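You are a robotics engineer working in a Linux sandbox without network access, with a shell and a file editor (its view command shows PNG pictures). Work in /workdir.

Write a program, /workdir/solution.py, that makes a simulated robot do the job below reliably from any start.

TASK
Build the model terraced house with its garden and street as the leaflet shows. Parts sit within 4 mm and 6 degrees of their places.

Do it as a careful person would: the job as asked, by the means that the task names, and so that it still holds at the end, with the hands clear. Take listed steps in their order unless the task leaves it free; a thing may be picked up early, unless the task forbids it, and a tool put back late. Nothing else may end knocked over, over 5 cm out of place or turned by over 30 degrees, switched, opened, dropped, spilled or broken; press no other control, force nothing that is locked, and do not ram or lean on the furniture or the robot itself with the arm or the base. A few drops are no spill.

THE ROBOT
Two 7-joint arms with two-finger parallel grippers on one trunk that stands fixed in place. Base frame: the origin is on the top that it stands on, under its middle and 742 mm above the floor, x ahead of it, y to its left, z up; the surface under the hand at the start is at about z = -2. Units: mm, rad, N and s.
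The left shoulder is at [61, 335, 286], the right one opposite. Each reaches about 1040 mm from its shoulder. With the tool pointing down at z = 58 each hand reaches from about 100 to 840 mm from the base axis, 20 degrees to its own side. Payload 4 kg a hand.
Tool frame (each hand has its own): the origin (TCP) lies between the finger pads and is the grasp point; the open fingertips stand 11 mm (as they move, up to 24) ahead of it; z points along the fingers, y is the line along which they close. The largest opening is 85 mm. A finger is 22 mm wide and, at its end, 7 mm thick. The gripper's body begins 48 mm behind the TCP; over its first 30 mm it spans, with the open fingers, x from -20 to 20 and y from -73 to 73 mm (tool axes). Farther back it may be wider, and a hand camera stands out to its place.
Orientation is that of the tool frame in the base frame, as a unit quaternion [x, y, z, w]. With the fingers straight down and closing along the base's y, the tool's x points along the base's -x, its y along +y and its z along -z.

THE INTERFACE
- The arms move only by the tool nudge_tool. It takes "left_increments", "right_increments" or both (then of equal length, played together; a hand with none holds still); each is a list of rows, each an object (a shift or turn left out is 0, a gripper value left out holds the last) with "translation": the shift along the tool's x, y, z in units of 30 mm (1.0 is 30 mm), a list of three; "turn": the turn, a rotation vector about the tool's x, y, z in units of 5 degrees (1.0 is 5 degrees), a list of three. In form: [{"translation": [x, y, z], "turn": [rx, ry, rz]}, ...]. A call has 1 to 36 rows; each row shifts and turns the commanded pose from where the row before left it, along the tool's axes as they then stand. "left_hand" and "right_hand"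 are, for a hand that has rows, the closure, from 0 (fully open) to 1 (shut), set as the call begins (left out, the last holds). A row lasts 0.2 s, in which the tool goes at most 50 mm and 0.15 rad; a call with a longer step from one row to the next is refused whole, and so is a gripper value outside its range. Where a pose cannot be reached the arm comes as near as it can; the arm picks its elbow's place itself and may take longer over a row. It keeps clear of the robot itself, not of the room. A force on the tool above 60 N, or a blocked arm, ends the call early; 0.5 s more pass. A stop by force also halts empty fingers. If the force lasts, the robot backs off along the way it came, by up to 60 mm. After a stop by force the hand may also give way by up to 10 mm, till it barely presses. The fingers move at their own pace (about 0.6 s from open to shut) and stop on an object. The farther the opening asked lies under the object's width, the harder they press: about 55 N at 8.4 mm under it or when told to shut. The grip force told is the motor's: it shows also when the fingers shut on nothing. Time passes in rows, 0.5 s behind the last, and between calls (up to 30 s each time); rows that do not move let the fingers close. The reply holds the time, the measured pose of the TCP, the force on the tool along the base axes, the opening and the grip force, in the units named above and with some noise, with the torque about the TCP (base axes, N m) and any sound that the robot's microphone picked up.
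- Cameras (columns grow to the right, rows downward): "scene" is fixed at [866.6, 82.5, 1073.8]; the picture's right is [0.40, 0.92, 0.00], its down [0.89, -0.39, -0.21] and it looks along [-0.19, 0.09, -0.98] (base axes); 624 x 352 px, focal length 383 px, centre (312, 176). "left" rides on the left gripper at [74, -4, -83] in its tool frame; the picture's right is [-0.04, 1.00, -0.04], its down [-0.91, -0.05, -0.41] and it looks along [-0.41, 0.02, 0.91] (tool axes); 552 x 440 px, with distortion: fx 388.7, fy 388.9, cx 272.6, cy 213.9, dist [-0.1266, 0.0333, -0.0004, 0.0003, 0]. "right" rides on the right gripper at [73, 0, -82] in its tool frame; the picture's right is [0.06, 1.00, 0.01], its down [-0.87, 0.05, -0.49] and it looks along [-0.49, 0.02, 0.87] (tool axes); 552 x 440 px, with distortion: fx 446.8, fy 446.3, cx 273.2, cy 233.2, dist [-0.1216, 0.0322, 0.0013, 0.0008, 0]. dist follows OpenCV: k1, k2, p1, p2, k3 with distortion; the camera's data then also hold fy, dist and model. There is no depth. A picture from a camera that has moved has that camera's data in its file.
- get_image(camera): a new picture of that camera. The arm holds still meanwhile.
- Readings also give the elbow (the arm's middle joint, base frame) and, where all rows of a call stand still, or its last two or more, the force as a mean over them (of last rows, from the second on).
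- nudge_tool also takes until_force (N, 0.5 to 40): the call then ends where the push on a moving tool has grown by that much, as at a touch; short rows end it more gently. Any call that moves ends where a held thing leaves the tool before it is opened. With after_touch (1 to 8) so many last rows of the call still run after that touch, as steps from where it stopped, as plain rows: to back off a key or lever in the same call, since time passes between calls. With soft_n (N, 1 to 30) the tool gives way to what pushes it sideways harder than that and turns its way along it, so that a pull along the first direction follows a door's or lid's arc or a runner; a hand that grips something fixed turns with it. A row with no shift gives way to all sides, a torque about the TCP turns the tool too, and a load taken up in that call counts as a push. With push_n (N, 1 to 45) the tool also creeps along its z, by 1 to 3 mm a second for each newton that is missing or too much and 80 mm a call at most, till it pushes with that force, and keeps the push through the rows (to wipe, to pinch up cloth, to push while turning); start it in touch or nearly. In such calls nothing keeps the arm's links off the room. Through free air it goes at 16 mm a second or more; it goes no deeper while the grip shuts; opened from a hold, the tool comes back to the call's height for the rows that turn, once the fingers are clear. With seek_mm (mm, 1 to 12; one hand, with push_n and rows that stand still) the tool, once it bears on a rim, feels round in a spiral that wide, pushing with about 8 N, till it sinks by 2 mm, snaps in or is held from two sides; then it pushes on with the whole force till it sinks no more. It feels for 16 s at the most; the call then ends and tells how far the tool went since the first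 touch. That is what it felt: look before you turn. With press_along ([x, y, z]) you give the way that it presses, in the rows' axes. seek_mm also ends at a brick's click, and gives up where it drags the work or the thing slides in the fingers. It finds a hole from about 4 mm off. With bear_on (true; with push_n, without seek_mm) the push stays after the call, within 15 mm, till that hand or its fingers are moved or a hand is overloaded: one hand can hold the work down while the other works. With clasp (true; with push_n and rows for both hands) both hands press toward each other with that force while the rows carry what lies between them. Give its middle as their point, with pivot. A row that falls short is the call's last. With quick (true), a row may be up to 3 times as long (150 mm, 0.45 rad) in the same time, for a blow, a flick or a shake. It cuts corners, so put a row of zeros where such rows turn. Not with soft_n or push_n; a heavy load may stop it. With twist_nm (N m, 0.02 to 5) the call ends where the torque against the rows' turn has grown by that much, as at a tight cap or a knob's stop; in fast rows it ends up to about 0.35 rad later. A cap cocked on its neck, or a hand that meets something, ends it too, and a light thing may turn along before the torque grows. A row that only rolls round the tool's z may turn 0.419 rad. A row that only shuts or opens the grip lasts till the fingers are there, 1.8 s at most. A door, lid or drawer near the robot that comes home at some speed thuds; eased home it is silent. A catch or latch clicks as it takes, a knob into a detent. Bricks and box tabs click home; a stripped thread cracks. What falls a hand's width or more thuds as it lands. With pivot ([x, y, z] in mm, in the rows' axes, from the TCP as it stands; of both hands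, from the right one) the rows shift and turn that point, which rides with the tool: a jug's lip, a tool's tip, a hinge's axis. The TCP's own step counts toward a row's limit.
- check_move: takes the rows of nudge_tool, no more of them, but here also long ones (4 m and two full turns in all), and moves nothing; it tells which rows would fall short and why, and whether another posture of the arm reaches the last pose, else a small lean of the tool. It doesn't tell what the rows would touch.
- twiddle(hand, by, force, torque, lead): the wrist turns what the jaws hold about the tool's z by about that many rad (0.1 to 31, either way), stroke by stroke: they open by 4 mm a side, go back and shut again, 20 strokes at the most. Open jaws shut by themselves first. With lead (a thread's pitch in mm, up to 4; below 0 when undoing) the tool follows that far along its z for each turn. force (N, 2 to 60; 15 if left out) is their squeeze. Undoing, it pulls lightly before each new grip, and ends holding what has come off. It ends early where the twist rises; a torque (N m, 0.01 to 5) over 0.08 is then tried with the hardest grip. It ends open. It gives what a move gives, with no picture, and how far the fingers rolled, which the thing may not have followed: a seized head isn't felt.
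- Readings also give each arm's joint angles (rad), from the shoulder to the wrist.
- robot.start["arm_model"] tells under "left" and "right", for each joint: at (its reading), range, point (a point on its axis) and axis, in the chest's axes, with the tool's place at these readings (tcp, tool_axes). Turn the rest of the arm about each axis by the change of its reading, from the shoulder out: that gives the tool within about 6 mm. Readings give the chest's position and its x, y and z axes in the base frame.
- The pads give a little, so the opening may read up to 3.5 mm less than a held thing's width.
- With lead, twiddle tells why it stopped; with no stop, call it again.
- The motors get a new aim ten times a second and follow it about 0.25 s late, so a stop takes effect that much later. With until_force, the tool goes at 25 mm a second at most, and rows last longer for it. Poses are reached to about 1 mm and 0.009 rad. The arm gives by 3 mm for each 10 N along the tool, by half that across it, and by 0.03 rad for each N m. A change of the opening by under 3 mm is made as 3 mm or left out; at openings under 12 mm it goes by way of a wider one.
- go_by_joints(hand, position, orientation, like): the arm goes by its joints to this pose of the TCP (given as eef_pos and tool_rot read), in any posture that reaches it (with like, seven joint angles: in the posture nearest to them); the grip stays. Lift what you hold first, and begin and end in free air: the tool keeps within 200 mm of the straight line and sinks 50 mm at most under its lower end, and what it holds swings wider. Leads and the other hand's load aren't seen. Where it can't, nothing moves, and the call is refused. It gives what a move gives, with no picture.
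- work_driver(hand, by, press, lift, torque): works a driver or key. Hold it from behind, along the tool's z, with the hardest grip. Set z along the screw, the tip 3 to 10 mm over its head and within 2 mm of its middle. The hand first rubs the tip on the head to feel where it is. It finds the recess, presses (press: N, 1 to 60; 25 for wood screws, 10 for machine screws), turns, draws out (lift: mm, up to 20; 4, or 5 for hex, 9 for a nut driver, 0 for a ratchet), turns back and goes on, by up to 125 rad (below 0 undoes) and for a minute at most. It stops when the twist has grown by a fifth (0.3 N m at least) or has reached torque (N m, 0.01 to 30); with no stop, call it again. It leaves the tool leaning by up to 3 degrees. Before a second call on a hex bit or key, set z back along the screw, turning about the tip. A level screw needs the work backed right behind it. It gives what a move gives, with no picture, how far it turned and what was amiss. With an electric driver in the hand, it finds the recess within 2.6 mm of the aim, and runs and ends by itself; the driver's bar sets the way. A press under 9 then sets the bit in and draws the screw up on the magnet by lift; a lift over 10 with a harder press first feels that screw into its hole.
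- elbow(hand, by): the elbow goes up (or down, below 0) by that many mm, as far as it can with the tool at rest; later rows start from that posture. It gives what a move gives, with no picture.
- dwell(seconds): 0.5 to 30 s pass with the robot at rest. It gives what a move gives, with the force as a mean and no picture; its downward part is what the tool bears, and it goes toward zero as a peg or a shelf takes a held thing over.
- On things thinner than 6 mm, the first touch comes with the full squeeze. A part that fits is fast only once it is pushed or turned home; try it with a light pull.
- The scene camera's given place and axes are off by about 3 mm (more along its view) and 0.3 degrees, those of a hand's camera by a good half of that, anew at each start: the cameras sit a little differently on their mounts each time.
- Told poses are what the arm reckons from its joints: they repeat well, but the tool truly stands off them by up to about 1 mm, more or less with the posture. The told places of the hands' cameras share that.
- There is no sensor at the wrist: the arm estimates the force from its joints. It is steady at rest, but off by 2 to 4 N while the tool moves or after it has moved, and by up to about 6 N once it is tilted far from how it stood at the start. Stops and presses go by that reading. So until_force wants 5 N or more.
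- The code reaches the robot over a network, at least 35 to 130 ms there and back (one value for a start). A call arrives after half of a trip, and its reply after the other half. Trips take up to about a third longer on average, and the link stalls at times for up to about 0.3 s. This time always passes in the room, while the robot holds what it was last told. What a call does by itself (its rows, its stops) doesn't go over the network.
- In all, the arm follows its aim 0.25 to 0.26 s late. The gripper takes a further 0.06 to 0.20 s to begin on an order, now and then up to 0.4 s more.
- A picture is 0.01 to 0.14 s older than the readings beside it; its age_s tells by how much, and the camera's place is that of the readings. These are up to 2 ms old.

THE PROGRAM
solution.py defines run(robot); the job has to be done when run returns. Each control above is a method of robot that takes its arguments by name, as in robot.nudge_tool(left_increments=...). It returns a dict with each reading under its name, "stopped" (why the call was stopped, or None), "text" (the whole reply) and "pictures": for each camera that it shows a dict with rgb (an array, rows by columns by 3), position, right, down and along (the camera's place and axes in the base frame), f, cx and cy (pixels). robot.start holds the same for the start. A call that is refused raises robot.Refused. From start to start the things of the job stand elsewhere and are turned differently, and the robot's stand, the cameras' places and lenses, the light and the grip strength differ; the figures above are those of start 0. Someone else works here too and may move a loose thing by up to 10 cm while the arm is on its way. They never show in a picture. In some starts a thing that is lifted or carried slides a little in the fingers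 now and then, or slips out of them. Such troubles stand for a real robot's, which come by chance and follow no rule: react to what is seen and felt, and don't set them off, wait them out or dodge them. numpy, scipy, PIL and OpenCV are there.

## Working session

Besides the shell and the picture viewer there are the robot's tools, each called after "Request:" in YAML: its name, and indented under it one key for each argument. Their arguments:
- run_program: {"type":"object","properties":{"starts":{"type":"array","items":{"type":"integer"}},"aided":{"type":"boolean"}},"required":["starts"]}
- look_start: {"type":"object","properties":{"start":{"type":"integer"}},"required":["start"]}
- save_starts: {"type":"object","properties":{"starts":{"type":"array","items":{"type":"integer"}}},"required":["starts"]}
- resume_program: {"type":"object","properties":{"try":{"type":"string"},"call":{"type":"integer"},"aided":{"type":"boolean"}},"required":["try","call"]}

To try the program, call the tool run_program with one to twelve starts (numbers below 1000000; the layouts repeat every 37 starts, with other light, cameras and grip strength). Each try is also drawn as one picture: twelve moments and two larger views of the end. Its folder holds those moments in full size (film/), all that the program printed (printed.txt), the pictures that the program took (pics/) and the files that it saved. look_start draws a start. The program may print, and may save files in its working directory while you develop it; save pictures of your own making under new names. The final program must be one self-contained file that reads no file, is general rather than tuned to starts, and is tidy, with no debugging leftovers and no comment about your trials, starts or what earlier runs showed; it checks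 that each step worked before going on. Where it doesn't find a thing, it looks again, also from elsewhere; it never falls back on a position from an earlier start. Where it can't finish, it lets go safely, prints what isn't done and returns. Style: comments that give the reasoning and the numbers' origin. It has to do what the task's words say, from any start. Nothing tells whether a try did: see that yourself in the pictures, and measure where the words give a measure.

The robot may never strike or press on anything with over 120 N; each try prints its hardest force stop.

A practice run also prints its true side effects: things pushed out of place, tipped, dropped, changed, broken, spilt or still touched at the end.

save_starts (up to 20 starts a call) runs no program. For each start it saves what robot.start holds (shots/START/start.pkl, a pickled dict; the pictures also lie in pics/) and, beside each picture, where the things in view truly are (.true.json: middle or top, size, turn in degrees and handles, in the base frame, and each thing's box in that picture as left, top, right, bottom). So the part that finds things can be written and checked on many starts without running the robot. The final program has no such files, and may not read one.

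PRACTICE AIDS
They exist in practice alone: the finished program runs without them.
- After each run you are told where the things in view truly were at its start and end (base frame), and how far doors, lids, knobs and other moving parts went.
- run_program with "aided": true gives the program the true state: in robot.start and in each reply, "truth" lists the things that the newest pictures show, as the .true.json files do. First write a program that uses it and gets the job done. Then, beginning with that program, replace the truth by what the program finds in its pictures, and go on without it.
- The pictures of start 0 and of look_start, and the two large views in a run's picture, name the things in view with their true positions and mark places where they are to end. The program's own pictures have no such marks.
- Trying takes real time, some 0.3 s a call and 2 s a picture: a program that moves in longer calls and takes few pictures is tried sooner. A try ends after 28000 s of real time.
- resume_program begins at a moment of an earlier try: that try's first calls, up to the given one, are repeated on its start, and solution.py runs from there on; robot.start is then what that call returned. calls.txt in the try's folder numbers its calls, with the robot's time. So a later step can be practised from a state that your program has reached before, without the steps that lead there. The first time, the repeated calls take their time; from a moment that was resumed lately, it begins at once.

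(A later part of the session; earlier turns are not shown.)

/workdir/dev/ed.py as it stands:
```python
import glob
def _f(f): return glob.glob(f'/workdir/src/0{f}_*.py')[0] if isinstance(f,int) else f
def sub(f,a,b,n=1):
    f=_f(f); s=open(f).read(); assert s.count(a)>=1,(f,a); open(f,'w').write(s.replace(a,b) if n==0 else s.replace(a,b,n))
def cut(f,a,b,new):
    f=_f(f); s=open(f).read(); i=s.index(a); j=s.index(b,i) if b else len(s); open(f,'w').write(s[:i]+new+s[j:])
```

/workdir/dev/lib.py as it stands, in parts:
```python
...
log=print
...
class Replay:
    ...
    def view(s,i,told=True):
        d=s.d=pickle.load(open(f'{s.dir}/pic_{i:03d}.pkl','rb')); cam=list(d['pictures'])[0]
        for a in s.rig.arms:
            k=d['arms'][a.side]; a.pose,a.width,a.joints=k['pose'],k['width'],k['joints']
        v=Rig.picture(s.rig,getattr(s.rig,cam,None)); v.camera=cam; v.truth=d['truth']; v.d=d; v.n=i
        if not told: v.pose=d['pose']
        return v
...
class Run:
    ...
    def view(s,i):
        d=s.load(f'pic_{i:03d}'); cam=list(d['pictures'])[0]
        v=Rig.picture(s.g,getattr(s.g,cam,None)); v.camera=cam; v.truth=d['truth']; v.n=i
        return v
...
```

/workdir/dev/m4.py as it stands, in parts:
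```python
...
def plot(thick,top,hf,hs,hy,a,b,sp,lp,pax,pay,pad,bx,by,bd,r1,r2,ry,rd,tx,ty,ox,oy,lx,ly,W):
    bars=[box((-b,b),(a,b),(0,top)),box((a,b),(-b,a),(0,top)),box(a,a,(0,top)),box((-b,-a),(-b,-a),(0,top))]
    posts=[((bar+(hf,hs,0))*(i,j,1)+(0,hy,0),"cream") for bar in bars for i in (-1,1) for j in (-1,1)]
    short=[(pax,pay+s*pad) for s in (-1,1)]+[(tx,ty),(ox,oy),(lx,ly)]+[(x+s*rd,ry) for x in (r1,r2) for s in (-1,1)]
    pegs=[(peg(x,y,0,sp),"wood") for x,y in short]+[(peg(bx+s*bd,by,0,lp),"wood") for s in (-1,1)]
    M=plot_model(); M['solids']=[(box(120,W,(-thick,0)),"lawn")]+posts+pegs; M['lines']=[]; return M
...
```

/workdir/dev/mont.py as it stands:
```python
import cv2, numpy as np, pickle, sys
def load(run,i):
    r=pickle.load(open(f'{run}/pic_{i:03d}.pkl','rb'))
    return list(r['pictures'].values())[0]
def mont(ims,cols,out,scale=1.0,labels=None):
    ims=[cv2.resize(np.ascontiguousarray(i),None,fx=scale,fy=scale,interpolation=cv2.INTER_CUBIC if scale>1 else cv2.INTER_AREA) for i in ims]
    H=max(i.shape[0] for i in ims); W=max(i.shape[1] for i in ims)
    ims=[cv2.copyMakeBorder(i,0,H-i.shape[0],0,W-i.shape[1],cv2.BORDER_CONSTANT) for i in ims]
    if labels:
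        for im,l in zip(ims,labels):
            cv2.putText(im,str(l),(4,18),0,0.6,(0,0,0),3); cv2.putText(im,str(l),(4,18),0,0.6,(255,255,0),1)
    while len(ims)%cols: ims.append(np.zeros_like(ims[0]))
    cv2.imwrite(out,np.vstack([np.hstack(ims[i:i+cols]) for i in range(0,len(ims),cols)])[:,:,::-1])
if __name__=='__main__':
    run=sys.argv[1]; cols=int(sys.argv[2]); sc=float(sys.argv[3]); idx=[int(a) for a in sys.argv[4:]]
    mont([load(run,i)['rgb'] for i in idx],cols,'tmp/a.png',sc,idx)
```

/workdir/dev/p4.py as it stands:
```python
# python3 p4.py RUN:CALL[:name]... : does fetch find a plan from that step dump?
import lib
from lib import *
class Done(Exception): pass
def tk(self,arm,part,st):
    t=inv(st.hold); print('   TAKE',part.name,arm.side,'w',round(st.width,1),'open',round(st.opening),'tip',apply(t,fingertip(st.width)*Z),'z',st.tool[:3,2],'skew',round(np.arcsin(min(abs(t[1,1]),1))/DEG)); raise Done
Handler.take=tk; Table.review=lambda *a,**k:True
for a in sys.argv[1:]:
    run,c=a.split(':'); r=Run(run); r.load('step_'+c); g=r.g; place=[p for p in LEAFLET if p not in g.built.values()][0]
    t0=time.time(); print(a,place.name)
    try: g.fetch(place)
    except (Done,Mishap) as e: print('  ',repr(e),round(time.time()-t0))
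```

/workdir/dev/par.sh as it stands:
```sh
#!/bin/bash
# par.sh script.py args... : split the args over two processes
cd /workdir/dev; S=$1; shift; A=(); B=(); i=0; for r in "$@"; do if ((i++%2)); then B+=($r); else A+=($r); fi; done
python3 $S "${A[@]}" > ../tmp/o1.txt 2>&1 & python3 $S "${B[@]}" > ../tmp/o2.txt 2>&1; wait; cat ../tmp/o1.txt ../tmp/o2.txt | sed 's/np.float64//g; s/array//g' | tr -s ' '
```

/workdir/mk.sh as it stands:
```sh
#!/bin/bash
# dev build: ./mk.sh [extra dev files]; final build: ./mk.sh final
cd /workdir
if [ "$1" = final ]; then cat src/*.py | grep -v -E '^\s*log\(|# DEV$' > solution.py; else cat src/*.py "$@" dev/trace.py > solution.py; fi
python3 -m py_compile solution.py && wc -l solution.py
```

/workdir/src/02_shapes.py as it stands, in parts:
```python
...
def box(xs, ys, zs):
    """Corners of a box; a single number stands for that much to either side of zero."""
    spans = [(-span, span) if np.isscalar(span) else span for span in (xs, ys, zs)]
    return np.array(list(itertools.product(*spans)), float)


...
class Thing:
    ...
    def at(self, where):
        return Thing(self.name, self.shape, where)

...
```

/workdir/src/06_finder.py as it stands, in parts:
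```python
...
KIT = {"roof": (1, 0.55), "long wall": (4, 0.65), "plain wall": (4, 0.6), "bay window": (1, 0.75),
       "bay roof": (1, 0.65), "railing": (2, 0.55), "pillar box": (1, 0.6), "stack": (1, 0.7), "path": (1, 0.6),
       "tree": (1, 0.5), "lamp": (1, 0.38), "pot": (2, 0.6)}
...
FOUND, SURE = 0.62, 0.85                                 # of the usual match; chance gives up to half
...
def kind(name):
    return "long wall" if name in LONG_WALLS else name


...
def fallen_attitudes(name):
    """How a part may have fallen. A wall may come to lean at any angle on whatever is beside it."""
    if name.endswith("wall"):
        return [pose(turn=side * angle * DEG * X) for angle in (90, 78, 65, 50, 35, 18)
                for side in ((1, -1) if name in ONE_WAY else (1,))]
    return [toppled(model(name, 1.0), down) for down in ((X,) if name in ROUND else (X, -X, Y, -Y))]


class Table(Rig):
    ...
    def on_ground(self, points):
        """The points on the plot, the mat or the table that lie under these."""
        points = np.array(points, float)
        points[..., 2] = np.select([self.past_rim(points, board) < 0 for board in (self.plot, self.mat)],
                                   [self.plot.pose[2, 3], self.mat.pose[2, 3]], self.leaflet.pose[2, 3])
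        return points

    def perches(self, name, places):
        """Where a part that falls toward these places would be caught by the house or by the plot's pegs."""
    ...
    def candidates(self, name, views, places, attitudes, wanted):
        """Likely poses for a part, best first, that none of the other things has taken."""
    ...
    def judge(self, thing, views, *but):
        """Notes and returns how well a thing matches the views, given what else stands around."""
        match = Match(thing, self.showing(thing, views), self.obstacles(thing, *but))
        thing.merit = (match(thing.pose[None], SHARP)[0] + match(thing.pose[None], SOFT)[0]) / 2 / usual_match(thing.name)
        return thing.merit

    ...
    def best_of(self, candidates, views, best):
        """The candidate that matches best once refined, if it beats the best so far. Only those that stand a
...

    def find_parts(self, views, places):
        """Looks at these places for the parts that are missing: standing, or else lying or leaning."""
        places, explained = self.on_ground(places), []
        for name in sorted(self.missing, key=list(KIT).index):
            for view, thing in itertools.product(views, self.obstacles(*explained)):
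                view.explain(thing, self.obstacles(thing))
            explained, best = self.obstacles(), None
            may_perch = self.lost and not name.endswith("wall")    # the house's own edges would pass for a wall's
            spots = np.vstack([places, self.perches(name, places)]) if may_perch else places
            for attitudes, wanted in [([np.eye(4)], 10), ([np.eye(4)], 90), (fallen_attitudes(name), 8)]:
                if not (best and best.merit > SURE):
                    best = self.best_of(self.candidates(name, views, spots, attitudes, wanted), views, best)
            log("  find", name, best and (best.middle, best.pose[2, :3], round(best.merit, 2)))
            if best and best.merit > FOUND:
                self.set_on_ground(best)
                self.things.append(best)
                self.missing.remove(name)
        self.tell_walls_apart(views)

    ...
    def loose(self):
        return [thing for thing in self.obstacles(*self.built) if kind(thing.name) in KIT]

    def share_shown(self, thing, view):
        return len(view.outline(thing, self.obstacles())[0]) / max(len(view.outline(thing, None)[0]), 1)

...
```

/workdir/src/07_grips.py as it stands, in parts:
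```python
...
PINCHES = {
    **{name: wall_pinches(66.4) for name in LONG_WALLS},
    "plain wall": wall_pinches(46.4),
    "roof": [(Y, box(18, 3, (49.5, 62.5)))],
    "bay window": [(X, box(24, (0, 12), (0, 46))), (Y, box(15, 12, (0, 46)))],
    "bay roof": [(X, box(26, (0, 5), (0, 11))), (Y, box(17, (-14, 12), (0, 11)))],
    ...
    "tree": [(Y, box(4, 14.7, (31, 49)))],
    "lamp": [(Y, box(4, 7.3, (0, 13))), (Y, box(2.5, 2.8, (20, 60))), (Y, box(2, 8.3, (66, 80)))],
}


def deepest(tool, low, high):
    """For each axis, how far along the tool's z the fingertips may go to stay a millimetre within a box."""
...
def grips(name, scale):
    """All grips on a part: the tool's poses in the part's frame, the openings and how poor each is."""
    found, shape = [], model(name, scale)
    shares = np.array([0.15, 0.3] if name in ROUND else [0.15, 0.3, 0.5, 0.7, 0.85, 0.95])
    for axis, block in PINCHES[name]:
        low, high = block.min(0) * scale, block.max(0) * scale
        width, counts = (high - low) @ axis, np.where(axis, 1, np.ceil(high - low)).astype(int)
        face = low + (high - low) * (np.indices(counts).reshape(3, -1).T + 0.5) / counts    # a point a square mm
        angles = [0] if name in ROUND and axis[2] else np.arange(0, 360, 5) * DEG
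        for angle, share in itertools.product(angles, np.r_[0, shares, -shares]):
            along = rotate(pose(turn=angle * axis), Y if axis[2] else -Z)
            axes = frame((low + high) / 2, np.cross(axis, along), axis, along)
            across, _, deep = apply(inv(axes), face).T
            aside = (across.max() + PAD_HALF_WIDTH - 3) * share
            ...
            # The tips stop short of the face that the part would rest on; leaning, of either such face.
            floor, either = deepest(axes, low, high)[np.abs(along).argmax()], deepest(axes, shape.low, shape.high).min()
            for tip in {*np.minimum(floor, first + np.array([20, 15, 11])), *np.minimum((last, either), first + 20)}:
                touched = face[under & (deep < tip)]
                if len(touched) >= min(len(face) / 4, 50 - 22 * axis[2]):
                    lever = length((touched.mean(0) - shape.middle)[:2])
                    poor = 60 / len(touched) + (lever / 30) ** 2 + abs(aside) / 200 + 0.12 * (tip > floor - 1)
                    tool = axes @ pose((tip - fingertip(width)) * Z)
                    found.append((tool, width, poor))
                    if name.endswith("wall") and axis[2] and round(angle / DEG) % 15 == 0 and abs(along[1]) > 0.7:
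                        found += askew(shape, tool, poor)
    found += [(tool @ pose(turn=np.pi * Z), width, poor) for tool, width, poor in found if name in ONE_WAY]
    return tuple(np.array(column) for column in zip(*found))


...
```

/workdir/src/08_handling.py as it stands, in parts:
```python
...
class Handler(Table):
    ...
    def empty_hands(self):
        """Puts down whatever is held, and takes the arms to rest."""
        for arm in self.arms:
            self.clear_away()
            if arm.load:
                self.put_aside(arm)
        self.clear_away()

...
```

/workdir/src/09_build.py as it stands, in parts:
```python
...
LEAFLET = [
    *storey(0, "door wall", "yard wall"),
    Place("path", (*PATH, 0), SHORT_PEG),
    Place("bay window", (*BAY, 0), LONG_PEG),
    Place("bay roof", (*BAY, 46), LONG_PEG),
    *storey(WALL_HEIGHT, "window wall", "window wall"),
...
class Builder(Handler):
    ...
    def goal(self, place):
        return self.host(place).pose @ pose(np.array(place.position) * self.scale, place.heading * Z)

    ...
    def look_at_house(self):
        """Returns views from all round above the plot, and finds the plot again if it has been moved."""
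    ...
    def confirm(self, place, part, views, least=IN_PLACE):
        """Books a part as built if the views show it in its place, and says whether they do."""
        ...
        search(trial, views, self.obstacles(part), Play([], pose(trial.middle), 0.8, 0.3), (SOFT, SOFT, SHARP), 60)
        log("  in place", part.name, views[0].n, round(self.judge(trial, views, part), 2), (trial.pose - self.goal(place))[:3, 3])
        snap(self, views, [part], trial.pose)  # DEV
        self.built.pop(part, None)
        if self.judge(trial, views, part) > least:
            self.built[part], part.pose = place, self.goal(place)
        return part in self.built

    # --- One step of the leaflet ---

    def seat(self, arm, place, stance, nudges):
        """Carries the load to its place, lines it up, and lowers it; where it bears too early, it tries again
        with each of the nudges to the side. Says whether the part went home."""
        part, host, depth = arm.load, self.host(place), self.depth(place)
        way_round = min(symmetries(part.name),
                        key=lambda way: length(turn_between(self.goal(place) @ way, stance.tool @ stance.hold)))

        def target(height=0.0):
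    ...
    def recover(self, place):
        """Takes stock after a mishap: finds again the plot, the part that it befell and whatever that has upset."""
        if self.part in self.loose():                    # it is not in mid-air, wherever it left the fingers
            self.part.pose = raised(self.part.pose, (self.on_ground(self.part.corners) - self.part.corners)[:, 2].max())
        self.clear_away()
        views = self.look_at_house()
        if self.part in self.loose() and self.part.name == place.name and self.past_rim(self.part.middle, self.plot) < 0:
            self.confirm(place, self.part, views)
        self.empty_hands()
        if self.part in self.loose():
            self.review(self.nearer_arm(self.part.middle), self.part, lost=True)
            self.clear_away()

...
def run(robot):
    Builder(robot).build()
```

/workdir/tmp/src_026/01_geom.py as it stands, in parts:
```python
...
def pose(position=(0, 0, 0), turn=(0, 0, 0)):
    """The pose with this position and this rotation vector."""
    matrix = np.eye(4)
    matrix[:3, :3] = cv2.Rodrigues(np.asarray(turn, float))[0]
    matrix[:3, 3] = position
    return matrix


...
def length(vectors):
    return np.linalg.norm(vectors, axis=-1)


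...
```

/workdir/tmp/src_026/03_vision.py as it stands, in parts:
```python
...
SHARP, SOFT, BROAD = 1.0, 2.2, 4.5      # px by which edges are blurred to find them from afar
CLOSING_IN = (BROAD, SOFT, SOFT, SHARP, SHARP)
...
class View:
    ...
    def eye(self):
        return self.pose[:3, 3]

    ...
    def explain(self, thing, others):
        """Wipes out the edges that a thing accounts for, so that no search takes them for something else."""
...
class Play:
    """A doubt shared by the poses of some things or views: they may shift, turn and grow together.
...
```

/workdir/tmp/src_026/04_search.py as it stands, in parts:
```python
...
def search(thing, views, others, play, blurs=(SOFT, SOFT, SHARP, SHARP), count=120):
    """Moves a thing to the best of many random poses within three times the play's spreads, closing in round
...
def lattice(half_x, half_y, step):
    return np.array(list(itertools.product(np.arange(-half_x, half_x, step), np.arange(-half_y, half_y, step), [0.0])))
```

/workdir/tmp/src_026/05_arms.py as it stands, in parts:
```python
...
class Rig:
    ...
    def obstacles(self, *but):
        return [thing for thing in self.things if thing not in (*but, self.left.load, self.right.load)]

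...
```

```bash
cd /workdir && for d in runs/02[3-9]_*; do [ -f $d/log.txt ] && grep -A1 "  house" $d/log.txt | awk -v d=$(basename $d) '/house/{h=$0} /in place/{print d, $0}' ; done | sed 's/  */ /g' | cut -c1-110 | awk '{print}' | head -70
```

```text
023_start74 [917 1676s] in place path 198 0.76 [1. 0.65 0.54]
023_start76 [870 1670s] in place path 185 0.55 [0.09 0.31 1.59]
023_start78 [860 1648s] in place path 185 0.45 [-0.01 -0.04 -0.17]
023_start79 [900 1650s] in place path 194 0.55 [-0.61 0.24 0.53]
023_start81 [855 1576s] in place path 189 0.44 [-0.05 -0.46 1.38]
023_start81 [877 1604s] in place path 194 0.41 [-0.03 -0.53 0.25]
023_start82 [866 1590s] in place path 187 0.5 [-0.3 -0.27 -0.23]
023_start83 [979 1943s] in place path 217 0.56 [ 0.15 -0.25 1.28]
023_start85 [1152 2100s] in place path 241 0.8 [0.29 0.55 0.85]
024_start114 [1232 2056s] in place path 250 0.45 [-0.71 -0.58 -0.15]
024_start118 [1881 3061s] in place path 386 0.49 [ 0.68 -0.5 0.23]
024_start80 [1374 2290s] in place path 272 0.51 [-0.45 0.34 -0.4 ]
025_start12 [853 1384s] in place path 181 0.72 [-0.76 -0.05 2.4 ]
025_start13 [1273 1956s] in place path 264 0.72 [ 0.3 -0.32 0.47]
025_start14 [1267 1876s] in place path 269 0.55 [-0.53 -0.1 0.36]
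025_start15 [857 1463s] in place path 185 0.45 [-0.01 -0.53 1.22]
025_start16 [959 1625s] in place path 203 0.41 [-0.68 0.48 0.54]
025_start17 [901 1468s] in place path 194 0.48 [-0.62 -0.67 0.49]
025_start18 [864 1482s] in place path 183 0.58 [ 0.06 0.53 -0.03]
025_start19 [258 392s] in place plain wall 54 1.15 [-0.48 0.58 -1.23]
025_start20 [858 1434s] in place path 187 0.58 [ 0.09 -0.13 0.31]
025_start21 [696 1163s] in place railing 153 0.04 [ 1.29 0.86 -2.4 ]
025_start21 [1332 2173s] in place path 284 0.53 [-0.54 -0.38 0.87]
026_start50 [1007 1602s] in place path 195 0.61 [-0.35 0.27 0.97]
026_start51 [954 1567s] in place path 190 0.7 [-1.1 0.35 1.13]
026_start52 [844 1300s] in place path 167 0.34 [-0.4 0.19 0.47]
026_start53 [982 1567s] in place path 194 0.29 [ 0.69 -0.91 0.44]
026_start53 [1004 1591s] in place path 199 0.31 [ 0.03 -1.3 1.07]
026_start54 [898 1422s] in place path 181 0.55 [ 0.23 -0.08 -0.02]
026_start55 [816 1278s] in place path 155 0.62 [0.27 0.46 1.06]
027_start56 [1620 2380s] in place yard wall 211 0.88 [-0.09 -0.34 0.67]
028_start40 [1015 1599s] in place path 197 0.63 [-0.25 -0.39 0.27]
028_start43 [2059 3208s] in place path 424 0.58 [-0.81 -0.11 2.35]
028_start46 [464 752s] in place path 90 0.01 [2.36 1.42 0.66]
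028_start46 [519 827s] in place path 102 0.02 [ 0.52 2.4 -0.52]
028_start46 [717 1102s] in place path 147 0.02 [2.03 2.18 0.47]
028_start46 [893 1348s] in place path 187 0.01 [2.38 1.44 0.88]
028_start46 [1226 1876s] in place plain wall 255 0.19 [-0.3 -0.38 2.24]
028_start46 [1833 2860s] in place path 371 0.71 [ 0.04 -0.34 -0.29]
028_start47 [1000 1459s] in place path 203 0.59 [0.18 0.73 0.85]
028_start48 [911 1414s] in place path 179 0.75 [-0.06 -0.35 0.87]
028_start49 [1093 1718s] in place path 216 0.77 [ 0.09 -0.77 2.4 ]
028_start57 [593 959s] in place path 111 0.04 [-1.78 2.26 -0.63]
028_start58 [904 1425s] in place path 182 0.64 [0.46 0.44 1.22]
029_start86 [330 544s] in place bay window 66 0.01 [-2.45 -1.98 1.66]
029_start86 [475 804s] in place bay window 89 0.04 [-1.83 -2.12 -0.76]
029_start86 [770 1258s] in place roof 151 0.65 [-0.85 -1.57 0.84]
029_start86 [871 1406s] in place pot 173 0.13 [ 2.45 -0.24 -0.26]
029_start86 [1150 1832s] in place railing 235 0.0 [-1.49 -2.23 -0.06]
029_start86 [1205 1908s] in place railing 247 0.0 [-2.36 -1.74 1.12]
029_start86 [1260 1984s] in place railing 259 0.0 [-2.01 -2.34 0.22]
029_start86 [1314 2057s] in place railing 271 0.0 [-1.55 -1.66 0.32]
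029_start86 [1430 2226s] in place pillar box 294 0.0 [1.83 0.5 1.09]
029_start86 [1551 2393s] in place path 321 0.77 [-0.52 -0.63 2.26]
029_start87 [216 357s] in place door wall 42 0.24 [0.83 0.9 0.44]
029_start87 [282 441s] in place door wall 55 0.25 [-0.68 -0.93 0.92]
029_start87 [392 600s] in place yard wall 80 0.37 [-2. -1.25 0.86]
029_start87 [508 770s] in place path 102 0.08 [-1.6 1.44 1.74]
029_start87 [563 838s] in place path 114 0.1 [-1.63 1.74 1.5 ]
029_start87 [738 1108s] in place bay roof 146 0.06 [-1.48 1.79 -2.26]
029_start87 [994 1514s] in place plain wall 193 0.21 [ 0.3 -0.43 0.87]
029_start87 [1049 1634s] in place plain wall 205 0.22 [ 0.17 -0.31 0.49]
029_start87 [1104 1745s] in place plain wall 217 0.22 [-0.53 -0.35 0.58]
029_start87 [1158 1856s] in place plain wall 229 0.23 [-0.6 -0.18 1.68]
029_start88 [295 468s] in place path 58 0.04 [-1.07 -1.53 0.21]
029_start88 [349 552s] in place path 70 0.04 [-1.83 -1.96 0.64]
029_start88 [403 637s] in place path 82 0.04 [-1.39 -1.52 0.64]
029_start88 [457 718s] in place path 94 0.04 [-1.48 -1.98 0.16]
029_start88 [577 911s] in place bay roof 117 0.1 [-1.6 0.29 -1.01]
029_start88 [954 1464s] in place stack 196 0.0 [ 0.04 -0.01 -0.57]
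```

```bash
cd /workdir/dev && cat > h1.py <<'E'
# h1.py RUN:pic[:idx] : rival search for parts in place
import lib
from lib import *
lib.log=lambda *a:None
for a in sys.argv[1:]:
    run,n,*k=a.split(':'); r=Run(run); g=r.g; V=[r.view(i) for i in range(int(n),int(n)+5)]
    g.look_round=lambda *a:V; g.look_at_house(); out=[]
    if k:
        pl=LEAFLET[int(k[0])]; items=[(min((t for t in g.loose() if t.name==pl.name),key=lambda t:length(t.middle-g.goal(pl)[:3,3])),pl)]
    else: items=[(t,p) for t,p in g.built.items() if not t.name.endswith('wall') and max(g.share_shown(t,v) for v in V)>0.6]
    for part,pl in items:
        trial=part.at(g.goal(pl)); search(trial, V, g.obstacles(part), Play([], pose(trial.middle), 0.8, 0.3), (SOFT, SOFT, SHARP), 60); g.judge(trial,V,part)
        rival=part.at(trial.pose)
        for share in (1,0.4):
            search(rival,V,g.obstacles(part),Play([],pose(rival.middle),2*share,3*share),CLOSING_IN[1:],400)
        g.judge(rival,V,part); G=g.goal(pl)
        out.append(f"{part.name[:5]} {trial.merit:.2f}>{rival.merit:.2f} d{length(rival.corners-part.at(G).corners).max():.1f} z{(rival.corners-part.at(G).corners)[:,2].max():.1f}")
    print(run[1:3],run[-2:],'; '.join(out))
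E
./par.sh h1.py 029_start86:151:11 029_start93:223:15 025_start19:54:1 025_start12:181 025_start13:264 025_start14:269 025_start15:185 025_start16:203 025_start17:194 026_start53:194 028_start49:216
```

```text
29 86 roof 0.65>1.10 d11.2 z6.4
25 19 plain 1.15>1.19 d4.4 z-0.6
25 13 path 0.72>0.73 d1.5 z1.4; bay r 0.95>0.96 d1.8 z0.2; roof 1.00>1.00 d1.8 z-0.9; stack 0.89>0.94 d4.0 z2.8; pot 0.88>1.17 d4.9 z4.0; pot 1.09>1.17 d4.0 z3.4; raili 0.98>1.00 d2.2 z0.3; raili 1.00>1.02 d2.7 z-0.3; tree 1.24>1.25 d0.8 z-0.1; pilla 1.12>1.15 d1.9 z-0.6; lamp 1.48>1.48 d0.9 z-0.5
25 15 path 0.45>0.51 d11.1 z6.7; bay r 0.98>1.00 d2.3 z2.0; roof 1.05>1.05 d1.9 z0.2; stack 0.94>1.00 d3.8 z2.8; pot 0.99>1.22 d4.2 z3.6; pot 1.14>1.24 d3.9 z3.6; raili 0.95>0.97 d2.0 z1.9; raili 0.88>0.91 d3.1 z-0.6; tree 1.18>1.20 d1.3 z0.5; pilla 1.13>1.16 d2.1 z1.4; lamp 1.40>1.41 d1.0 z0.6
25 17 path 0.48>0.50 d5.8 z5.7; bay r 0.84>0.85 d2.2 z2.1; roof 1.07>1.08 d1.7 z0.3; stack 0.99>0.99 d2.0 z1.8; pot 1.12>1.13 d2.8 z2.8; pot 1.13>1.14 d2.4 z2.2; raili 0.80>0.81 d1.6 z0.9; raili 0.78>0.78 d2.1 z1.1; tree 1.16>1.18 d0.7 z0.2; pilla 1.07>1.08 d1.1 z0.9; lamp 1.30>1.31 d1.3 z0.8
28 49 path 0.77>0.79 d4.4 z4.3; bay r 0.87>0.91 d4.0 z3.6
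29 93 raili 0.95>0.97 d1.0 z0.8
25 12 path 0.72>0.73 d3.0 z2.7; bay r 0.93>0.98 d2.8 z2.4; roof 0.98>0.99 d1.7 z-0.4; stack 0.87>0.92 d2.7 z1.0; pot 1.15>1.22 d3.2 z1.8; pot 1.06>1.16 d3.9 z2.4; raili 0.86>0.88 d1.8 z0.8; raili 0.86>0.88 d1.3 z-0.4; tree 1.26>1.25 d1.4 z-0.1; pilla 0.92>0.95 d1.9 z1.0; lamp 1.25>1.29 d1.4 z0.4
25 14 path 0.55>0.57 d3.6 z1.8; bay r 0.96>1.00 d2.8 z2.6; roof 0.94>1.01 d3.2 z-0.6; stack 1.01>1.03 d2.2 z1.5; pot 0.96>0.98 d3.3 z2.7; pot 1.12>1.14 d2.1 z1.8; raili 0.93>0.95 d1.2 z-0.3; raili 0.96>0.98 d2.3 z-0.2; tree 1.15>1.17 d1.8 z1.1; pilla 1.02>1.03 d1.4 z0.5; lamp 1.31>1.32 d1.1 z0.4
25 16 path 0.41>0.41 d1.4 z0.8; bay r 0.70>0.72 d2.3 z0.6; roof 1.10>1.11 d2.8 z0.1; stack 0.88>0.91 d3.7 z2.9; pot 0.94>1.05 d4.0 z3.4; pot 0.94>1.03 d3.8 z3.3; raili 0.87>0.89 d2.7 z0.6; raili 0.80>0.83 d2.2 z-0.4; tree 1.11>1.11 d1.1 z-0.3; pilla 1.16>1.18 d1.4 z-0.2; lamp 1.38>1.39 d1.1 z0.5
26 53 path 0.29>0.29 d8.8 z-3.3; bay r 0.85>0.86 d1.7 z1.5
```

```bash
cd /workdir/dev && ./par.sh h1.py 029_start93:223:16; python3 v2.py 029_start93:222:railing 2>&1 | tail -3; cat v2.py | head -20; ls ../runs/029_start86/step_* ../runs/029_start92/step_* ../runs/029_start88/step_* | sed 's/.*start//; s/.pkl//' | tr '\n' ' '
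```

```text
29 93 raili 0.51>0.54 d9.1 z6.5
029_start93:222:railing (array([636.56,  58.74,  30.9 ]), array([0., 0., 1.]))
# python3 v2.py RUN:pic:name ... : crop round the (loose or last built) part of that name, as known at the next step dump
import lib,re
from lib import *
ims=[]
for a in sys.argv[1:]:
    run,i,name=a.split(':'); r=Run(run); g=r.g; v=r.view(int(i)); c=r.load(f'pic_{int(i):03d}')['call']
    s=min(int(re.search(r'step_(\d+)',f).group(1)) for f in glob.glob(r.dir+'/step_*') if int(re.search(r'step_(\d+)',f).group(1))>c)
    r.load(f'step_{s}'); aim=v.eye+v.pose[:3,2]*250
    T=sorted([t for t in g.things if name in t.name],key=lambda t:length(t.middle-aim)+60*(t in g.built))[:1]
    ok=T and length(T[0].middle-aim)<110
    R=max(T[0].shape.radius*1.1,42) if ok else 90
    c=Thing('c',Shape([(box(R,R,5),'wood')]),pose(T[0].middle if ok else aim))
    ims.append(overlay(v,T if ok else [g.mat],g.things,crop=c,size=400)); print(a,T and (T[0].middle,T[0].pose[2,:3]))
mont(ims,4,'/workdir/tmp/a.png')
86/step_1027 86/step_1063 86/step_1099 86/step_1177 86/step_1231 86/step_128 86/step_1286 86/step_1341 86/step_1347 86/step_1381 86/step_1456 86/step_1492 86/step_164 86/step_202 86/step_242 86/step_282 86/step_357 86/step_501 86/step_537 86/step_574 86/step_612 86/step_647 86/step_685 86/step_722 86/step_770 86/step_823 86/step_87 86/step_898 88/step_1003 88/step_1228 88/step_123 88/step_1453 88/step_162 88/step_1681 88/step_1907 88/step_201 88/step_2092 88/step_2189 88/step_2267 88/step_2327 88/step_2444 88/step_245 88/step_2518 88/step_2555 88/step_2589 88/step_2665 88/step_2753 88/step_321 88/step_375 88/step_429 88/step_483 88/step_489 88/step_526 88/step_603 88/step_687 88/step_722 88/step_759 88/step_795 88/step_836 88/step_87 88/step_871 88/step_906 92/step_1001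 92/step_1067 92/step_1103 92/step_1179 92/step_123 92/step_1233 92/step_1288 92/step_1342 92/step_1428 92/step_1462 92/step_1538 92/step_1572 92/step_160 92/step_208 92/step_245 92/step_309 92/step_407 92/step_488 92/step_523 92/step_559 92/step_595 92/step_631 92/step_668 92/step_742 92/step_786 92/step_823 92/step_87 92/step_919 
```

View /workdir/tmp/a.png

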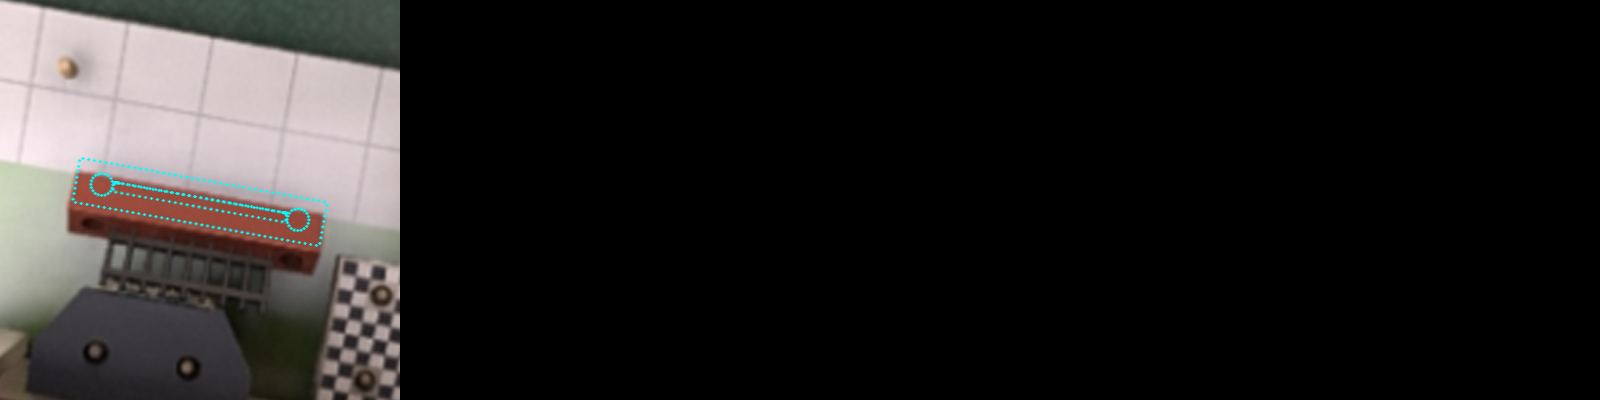

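```bash
cd /workdir/dev && python3 - <<'E'
from ed import *
cut(6,'    def find_parts(self, views, places):','            log("  find", name','''    def find_part(self, name, views, places):
        """What is most like this part at these places: standing, or else lying or leaning. May be None."""
        if self.lost and not name.endswith("wall"):      # up there the house's own edges would pass for a wall's
            places = np.vstack([places, self.perches(name, places)])
        best = None
        for attitudes, wanted in [([np.eye(4)], 10), ([np.eye(4)], 90), (fallen_attitudes(name), 8)]:
            if not (best and best.merit > SURE):
                best = self.best_of(self.candidates(name, views, places, attitudes, wanted), views, best)
        return best

    def find_parts(self, views, places):
        """Looks at these places for the parts that are missing."""
        explained = []
        for name in sorted(self.missing, key=list(KIT).index):
            for view, thing in itertools.product(views, self.obstacles(*explained)):
                view.explain(thing, self.obstacles(thing))
            explained, best = self.obstacles(), self.find_part(name, views, self.on_ground(places))
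''')
sub(9,'''    # --- One step of the leaflet ---
''','''    def confirm_fallen(self, place, part, views):
        """The same for a part that has slipped out over the plot. If it hangs askew on its pegs, it matches fairly
        well in its place, but clearly better as it hangs."""
        self.lost.append(part)
        self.things.remove(part)
        rival = self.find_part(kind(part.name), views, self.on_ground(self.goal(place)[:3, 3] + lattice(32, 32, 4)))
        log("  rival", rival and (rival.middle, rival.pose[2, :3], round(rival.merit, 2)))
        self.things.append(part)
        self.confirm(place, part, views, np.clip(rival.merit - 0.15 if rival else 0, self.IN_PLACE, SURE))

    # --- One step of the leaflet ---
''')
sub(9,'''            self.confirm(place, self.part, views)
        self.empty_hands()''','''            self.confirm_fallen(place, self.part, views)
        self.empty_hands()''')
E
cat > h2.py <<'E'
# h2.py RUN:pic:idx... : confirm_fallen offline
import lib
from lib import *
for a in sys.argv[1:]:
    run,n,*ks=a.split(':'); r=Run(run); g=r.g; V=[r.view(i) for i in range(int(n),int(n)+5)]
    lib.log=lambda *a:None
    g.look_round=lambda *a:V; g.look_at_house()
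    for k in ks:
        out=[]; lib.log=lambda *a:out.extend(a[1:]); t0=time.time()
        pl=LEAFLET[int(k)]; part=min((t for t in g.things if t.name==pl.name),key=lambda t:length(t.middle-g.goal(pl)[:3,3])); g.built.pop(part,None)
        g.confirm_fallen(pl,part,V); print(a,k,*out[:4],part in g.built,round(time.time()-t0))
E
./par.sh h2.py 029_start86:151:11 029_start93:223:16 025_start19:54:1 025_start13:264:4:6:13:15:16:19 025_start15:185:4:6:14:15:17:18
```

```text
029_start86:151:11 11 (([508.44, 48.91, 177.44]), ([-0.01, 0.05, 1. ]), (1.08)) roof 151 0.65 False 1
025_start19:54:1 1 (([521.31, -9.63, 47.01]), ([-0.01, 0. , 1. ]), (1.14)) plain wall 54 1.15 True 1
025_start15:185:4:6:14:15:17:18 4 (([532.23, 81.48, 12.67]), ([-0.06, -0.06, 1. ]), (0.51)) path 185 0.45 False 6
025_start15:185:4:6:14:15:17:18 6 (([495.81, 109.27, 164.67]), ([ 0.14, -0.99, -0.07]), (0.32)) bay roof 185 0.98 True 8
025_start15:185:4:6:14:15:17:18 14 (([433.7 , 56.81, 223.55]), ([-0.98, 0.18, 0.04]), (0.38)) pot 185 1.14 True 3
025_start15:185:4:6:14:15:17:18 15 (([548.08, 32.11, 24.77]), ([-0.02, -0.03, 1. ]), (0.96)) railing 185 0.95 True 4
025_start15:185:4:6:14:15:17:18 17 (([540.18, 214.22, 43.14]), ([-0., -0., 1.]), (1.19)) tree 185 1.18 True 1
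025_start15:185:4:6:14:15:17:18 18 (([578.07, 30.02, 28.42]), ([ 0.01, -0.02, 1. ]), (1.18)) pillar box 185 1.13 True 1
029_start93:223:16 16 (([623.09, 60.96, 32.43]), ([-0.02, 0.87, 0.49]), (0.87)) railing 223 0.51 False 19
025_start13:264:4:6:13:15:16:19 4 (([500.57, 52.9 , 155.51]), ([ 0.99, -0.01, 0.12]), (0.31)) path 264 0.72 True 10
025_start13:264:4:6:13:15:16:19 6 (([472.85, 66.86, 163.56]), ([-0.01, 1. , 0.05]), (0.29)) bay roof 264 0.95 True 8
025_start13:264:4:6:13:15:16:19 13 (([424.61, -6.46, 232.53]), ([ 0.29, -0.08, 0.95]), (0.55)) pot 264 0.88 True 4
025_start13:264:4:6:13:15:16:19 15 (([539.49, -11.13, 25.04]), ([-0.04, -0. , 1. ]), (0.99)) railing 264 0.98 True 3
025_start13:264:4:6:13:15:16:19 16 (([527.66, 89.21, 24.52]), ([-0., -0., 1.]), (1.01)) railing 264 1.0 True 1
025_start13:264:4:6:13:15:16:19 19 (([553.12, 131.71, 49.96]), ([-0., 0., 1.]), (1.5)) lamp 264 1.48 True 1
```

```bash
cd /workdir/dev && python3 v2.py 029_start86:234:railing 029_start92:235:railing 029_start88:57:path 029_start87:101:path 029_start94:698:railing 028_start57:112:path 028_start46:91:path 2>&1 | tail -7
```

```text
029_start86:234:railing (array([511.41, 137.14,  26.64]), array([-0.01,  0.01,  1.  ]))
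029_start92:235:railing (array([605.59,  99.85,  26.03]), array([-0.01,  0.71,  0.71]))
029_start88:57:path (array([598.37,  15.54,  29.09]), array([ 1.  , -0.01,  0.01]))
029_start87:101:path (array([511.82,  59.5 ,  16.73]), array([-0.02,  0.01,  1.  ]))
029_start94:698:railing (array([628.5 , -32.59,  24.  ]), array([0., 0., 1.]))
028_start57:112:path []
028_start46:91:path (array([590.97, 118.49,  20.37]), array([0., 0., 1.]))
```

View /workdir/tmp/a.png

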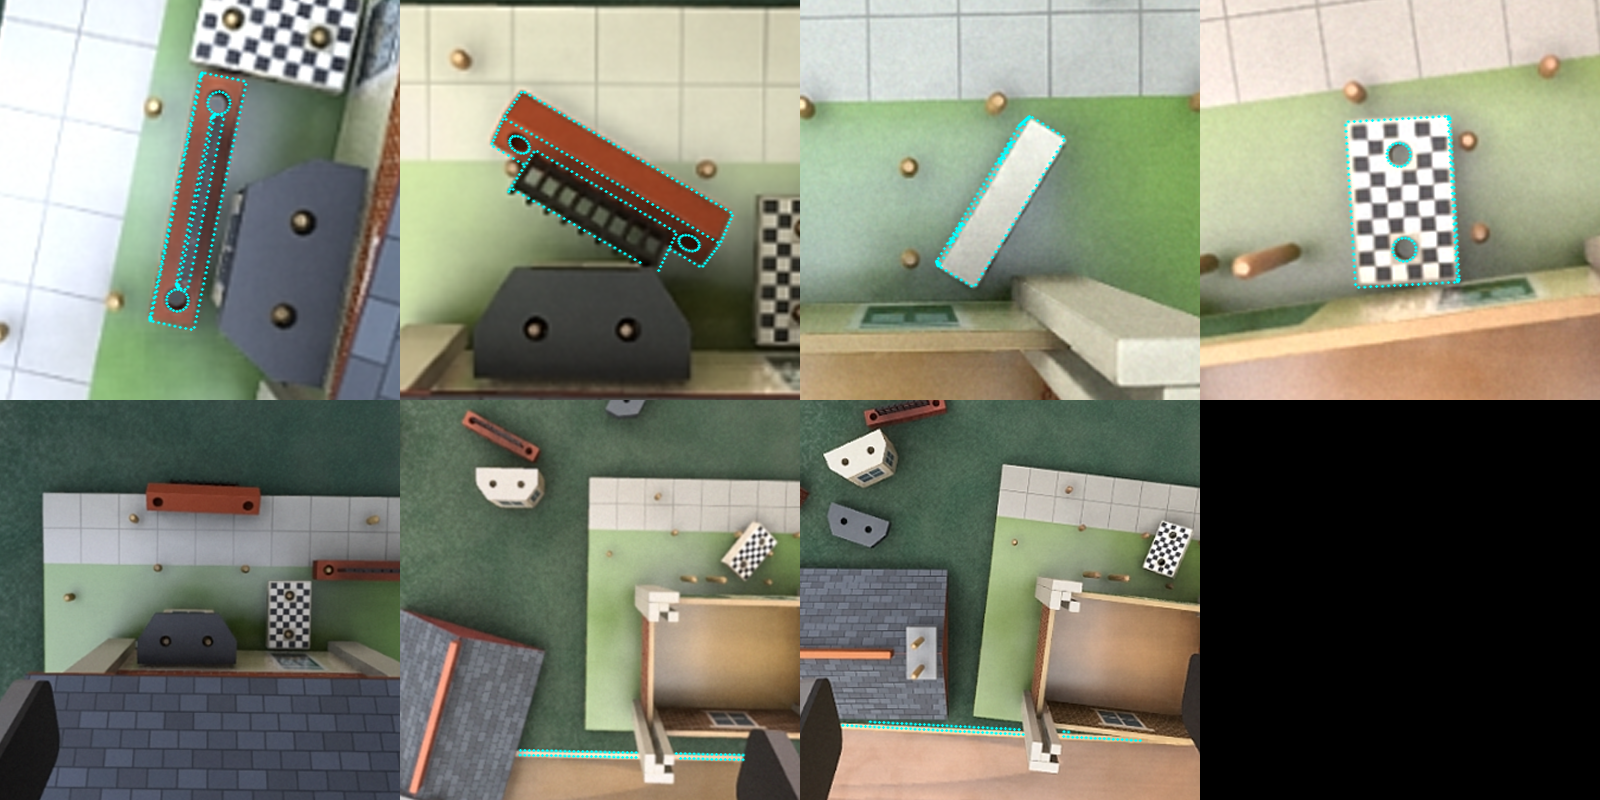

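```bash
cd /workdir/dev && python3 - <<'E'
from ed import *
sub(7,'''    "lamp": [(Y, box(4, 7.3, (0, 13))), (Y, box(2.5, 2.8, (20, 60))), (Y, box(2, 8.3, (66, 80)))],
}
''','''    "lamp": [(Y, box(4, 7.3, (0, 13))), (Y, box(2.5, 2.8, (20, 60))), (Y, box(2, 8.3, (66, 80)))],
}
# Pinches for a part that has fallen where the fingers cannot take it otherwise.
LAST_RESORTS = {"path": [(Z, box(13, 21, (0, 10)))], "railing": [(X, box(22.5, 1.2, (14, 29)))]}
''')
sub(7,'''    for axis, block in PINCHES[name]:
''','''    for number, (axis, block) in enumerate(PINCHES[name] + LAST_RESORTS.get(name, [])):
''')
sub(7,'''                    found.append((tool, width, poor))
''','''                    found.append((tool, width, poor + (number >= len(PINCHES[name]))))
''')
E
./par.sh p4.py 029_start86:1177 029_start92:1179 029_start88:321 029_start87:$(ls ../runs/029_start87/step_5* | head -1 | sed 's/.*step_//; s/.pkl//')
```

```text
029_start86:1177 railing
 plan left [511.41 137.14 26.64] w 44 tip [ 0. 7.35 18.61] cost 0.52 0.16 z [-0.07 -0.34 -0.94]
 TAKE railing left w 44.2 open 60 tip [ 0. 7.35 18.61] z [-0.06 -0.34 -0.94] skew 0
 Done() 11
029_start88:321 path
 shift path [588.74 288.67 17.47] [-0.86 0.5 0.01] right
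 TAKE path right w 9.8 open 26 tip [-2. 5.68 4.88] z [-0.29 0.17 -0.94] skew 0
 Done() 36
029_start92:1179 pot
 Mishap('no pot is to be found') 0
029_start87:534 path
 Mishap('no hand can bring the path to its place') 6
```

```bash
cd /workdir; cat rs.sh; cat dev/resume.py 2>/dev/null | head -30; ls runs/029_start95/step_* | sed 's/.*step_//; s/.pkl//' | sort -n | tr '\n' ' '; grep -n "DROPPED\|==" runs/029_start95/log.txt | cut -c1-60 | sed -n 5,12p
```

```text
#!/bin/bash
# ./rs.sh RUN CALL [dev files]: build a solution that resumes from step_CALL.pkl of that run
cd /workdir; R=$1; C=$2; shift; shift
python3 - <<PY
import base64,re
src=open('dev/lib.py').read(); a=src.index('def restore'); b=src.index('class Run')
blob=base64.b64encode(open('runs/$R/step_$C.pkl','rb').read())
open('tmp/resume.py','w').write('\n'+src[a:b]+f'''
def _survey(self):
    import base64,pickle
    restore(self,pickle.loads(base64.b64decode({blob!r}))); _S['c']+=$C
    for a in self.arms: a.read(self.robot.start)
Table.survey=_survey
_init=Rig.__init__
def _rig(self,robot):
    for c in ('left','right'): robot.start['pictures'][c]=robot.get_image(camera=c)['pictures'][c]
    _pk.dump(robot.start,open('start.pkl','wb'))
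    _init(self,robot)
Rig.__init__=_rig
''')
PY
./mk.sh tmp/resume.py "$@"
87 126 164 238 300 340 417 480 515 591 653 690 764 818 872 927 56:[238 372s] == door wall
71:[300 517s] == yard wall
82:[340 593s] == path
87:[367 640s] DROPPED path 71 [551.88  12.75  14.36] [([563.
93:[417 697s] == path
111:[480 814s] == bay window
122:[515 881s] == bay roof
128:[541 926s] DROPPED bay roof 103 [543.76  70.97  58.16] [
```

```bash
cd /workdir && printf '\ndel LEAFLET[6:]\n' > tmp/short.py && ./rs.sh 029_start95 417 tmp/short.py
```

```text
2398 solution.py
```

Request:
resume_program:
  try: "029_start95"
  call: 417
  aided: true

```text
start 95: the program ran to its end; ended at 1821 s after 628 calls; force stops 0; side effects: none; picture: runs/030_start95/film.png
truly, at the start (base frame, mm): model house plot middle [518.0, 46.0, 72.0], turned 88.0 degrees; yard wall middle [376.0, -146.0, 35.0], turned -94.0 degrees; front door wall middle [599.0, -175.0, 35.0], turned 85.0 degrees; two window wall middle [541.0, -171.0, 35.0], turned -96.0 degrees; two window wall middle [441.0, -181.0, 35.0], turned -78.0 degrees; plain brick wall middle [518.0, -311.0, 35.0], turned -95.0 degrees; plain brick wall middle [598.0, -326.0, 35.0], turned -95.0 degrees; plain brick wall middle [363.0, -296.0, 35.0], turned -92.0 degrees; plain brick wall middle [434.0, -325.0, 35.0], turned -82.0 degrees; bay window middle [583.0, 197.0, 25.0], turned -55.0 degrees; bay roof middle [623.0, 312.0, 9.0], turned -23.0 degrees; slate roof middle [462.0, 270.0, 45.0], turned -16.0 degrees; chimney stack middle [600.0, 380.0, 15.0], turned 86.0 degrees; chimney pot middle [624.0, -235.0, 12.0], turned 124.0 degrees; chimney pot middle [565.0, -178.0, 12.0], turned 30.0 degrees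; tiled path middle [543.0, 465.0, 8.0], turned 159.0 degrees
truly, at the end (base frame, mm): model house plot middle [518.0, 46.0, 72.0], turned 88.0 degrees; yard wall middle [432.0, 49.0, 46.0], turned 88.0 degrees; front door wall middle [529.0, 46.0, 46.0], turned 88.0 degrees; two window wall middle [541.0, -171.0, 35.0], turned -96.0 degrees; two window wall middle [441.0, -181.0, 35.0], turned -78.0 degrees; plain brick wall middle [518.0, -311.0, 35.0], turned -95.0 degrees; plain brick wall middle [483.0, 114.0, 46.0], turned 178.0 degrees; plain brick wall middle [413.0, -84.0, 35.0], turned -2.0 degrees; plain brick wall middle [478.0, -20.0, 46.0], turned 178.0 degrees; bay window middle [543.0, 71.0, 37.0], turned 88.0 degrees; bay roof middle [623.0, 312.0, 9.0], turned -23.0 degrees; slate roof middle [462.0, 270.0, 45.0], turned -16.0 degrees; chimney stack middle [600.0, 380.0, 15.0], turned 86.0 degrees; chimney pot middle [624.0, -235.0, 12.0], turned 124.0 degrees; chimney pot middle [565.0, -178.0, 12.0], turned 30.0 degrees; tiled path middle [552.0, 12.0, 20.0], turned -92.0 degrees
The house is built.
real 2059 cpu 384 sim 1821 pics 113
```

```bash
cd /workdir && grep -v "measure\|off \[\|watch\|review\|hover\|shut\|ground" runs/030_start95/log.txt | sed 's/  */ /g' | cut -c1-150 | head -90
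```

```text
[419 0s] == path
[423 705s] shift path [472.2 394.02 2.99] [0. 0. 1.] left
[438 737s] lower 18.9 left 2.4 [ 0.2 -0.4 0.5] [0.3 0.1]
[447 750s] plan left [472.2 394.02 7.8 ] w 25 tip [0. 3.97 3.01] cost 0.1 0.53 z [-0.17 0.01 -0.98]
[466 786s] MISHAP the path is upside down
[492 822s] house 6 0.54 [ 0.47 -0.2 -0.01]
[496 836s] lower 18.6 left -0.2 [1.1 0.7 1. ] [ 0.6 -0.1]
[528 873s] find path (array([ 401.81, -221.77, 7.42]), array([0., 0., 1.]), 1.22)
[528 873s] walls []
[528 873s] == path
[532 881s] shift plain wall [411.05 -83.36 2.99] [0. 0. 1.] right
[545 938s] lower 18.7 left -0.2 [1.1 1.6 1.2] [0.7 0. ]
[554 955s] shift path [505.22 366.84 15.51] [0.73 0.68 0. ] right
[559 982s] MISHAP the path is not where it was
[584 1012s] house 21 0.56 [-0.33 0.25 -0.56]
[610 1037s] find path (array([ 401.75, -221.76, 7.54]), array([0., 0., 1.]), 1.22)
[610 1037s] walls []
[610 1037s] == path
[614 1044s] shift path [505.3 366.92 15.51] [0.73 0.68 0. ] right
[619 1074s] MISHAP the path is not where it was
[645 1106s] house 34 0.55 [0.12 0.18 0.05]
[671 1130s] find path (array([ 401.76, -221.95, 8.11]), array([0., 0., 1.]), 1.23)
[671 1130s] walls []
[671 1130s] == path
[675 1138s] shift path [445.57 391.53 15.51] [0.73 0.68 0. ] right
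[680 1176s] MISHAP the path is not where it was
[705 1206s] house 47 0.56 [0.2 0.08 0.18]
[731 1231s] find path (array([ 401.76, -221.73, 7.03]), array([0., 0., 1.]), 1.23)
[731 1231s] walls []
[731 1231s] == path
[735 1238s] shift path [446.55 392.01 15.51] [0.73 0.68 0. ] right
[740 1276s] MISHAP the path is not where it was
[765 1306s] house 60 0.54 [-0.21 0.15 -0.04]
[791 1331s] find path (array([ 401.92, -221.72, 8.74]), array([0., 0., 1.]), 1.21)
[791 1331s] walls []
[791 1331s] == path
[795 1339s] shift path [446.2 391.74 15.51] [0.73 0.68 0. ] right
[811 1404s] lower 18.6 left 3.6 [-1.3 0.3 2.5] [ 0.4 -0.7]
[821 1423s] shift path [ 402.6 -226.55 15.51] [-0.66 0.75 0. ] left
[834 1472s] lower 19.6 left -0.3 [0.7 0.4 1.5] [-0.1 -0.2]
[843 1489s] shift path [ 399.43 -222.93 2.99] [0. 0. 1.] right
[856 1520s] lower 20.4 left -0.4 [0.5 0.2 0.2] [-0.3 0.5]
[866 1537s] plan right [ 399.43 -222.93 7.8 ] w 25 tip [0. 8.2 2.06] cost 0.7 0.5 z [-0.09 0. -1. ]
[871 1546s] MISHAP the path is not where it was
[897 1581s] house 79 0.54 [ 0.26 -0.21 0.02]
[924 1608s] find path (array([ 386.41, -250.55, 8.63]), array([0., 0., 1.]), 1.2)
[924 1608s] walls []
[924 1608s] == path
[928 1617s] shift path [ 399.44 -222.96 2.99] [0. 0. 1.] right
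[943 1649s] lower 19.9 left -0.3 [-1. -0.1 0.8] [ 0.2 -0.1]
[952 1665s] plan left [ 399.44 -222.96 7.8 ] w 25 tip [ 0. -0.02 4.86] cost 0.94 1.04 z [-0.34 0.01 -0.94]
[976 1705s] lower 14.3 left 0.2 [-0.9 0.4 0.5] [ 0.4 -0.1]
[980 1708s] in place path 98 1.07 [ 0.14 -0.44 -0.17]
[986 1724s] == bay window
[990 1734s] plan left [583.49 196.94 25.13] w 46 tip [ 0. -6.4 22.78] cost 0.82 1.48 z [-0.17 0.01 -0.98]
[1014 1780s] lower 57.2 left 0.3 [-0.8 0.2 1.2] [0.1 0. ]
[1018 1783s] in place bay window 106 1.03 [-0.41 0.11 0.27]
[1045 1821s] house 108 0.56 [-0.06 0.14 0.03]
[1045 1821s] in place door wall 108 0.98 [ 0.71 0.28 -2.07]
[1045 1821s] in place yard wall 108 1.17 [-0.1 -0.69 0.86]
[1045 1821s] in place path 108 0.74 [ 0.32 -0.64 0.95]
[1045 1821s] in place bay window 108 0.86 [-0.52 -0.34 0.07]
```

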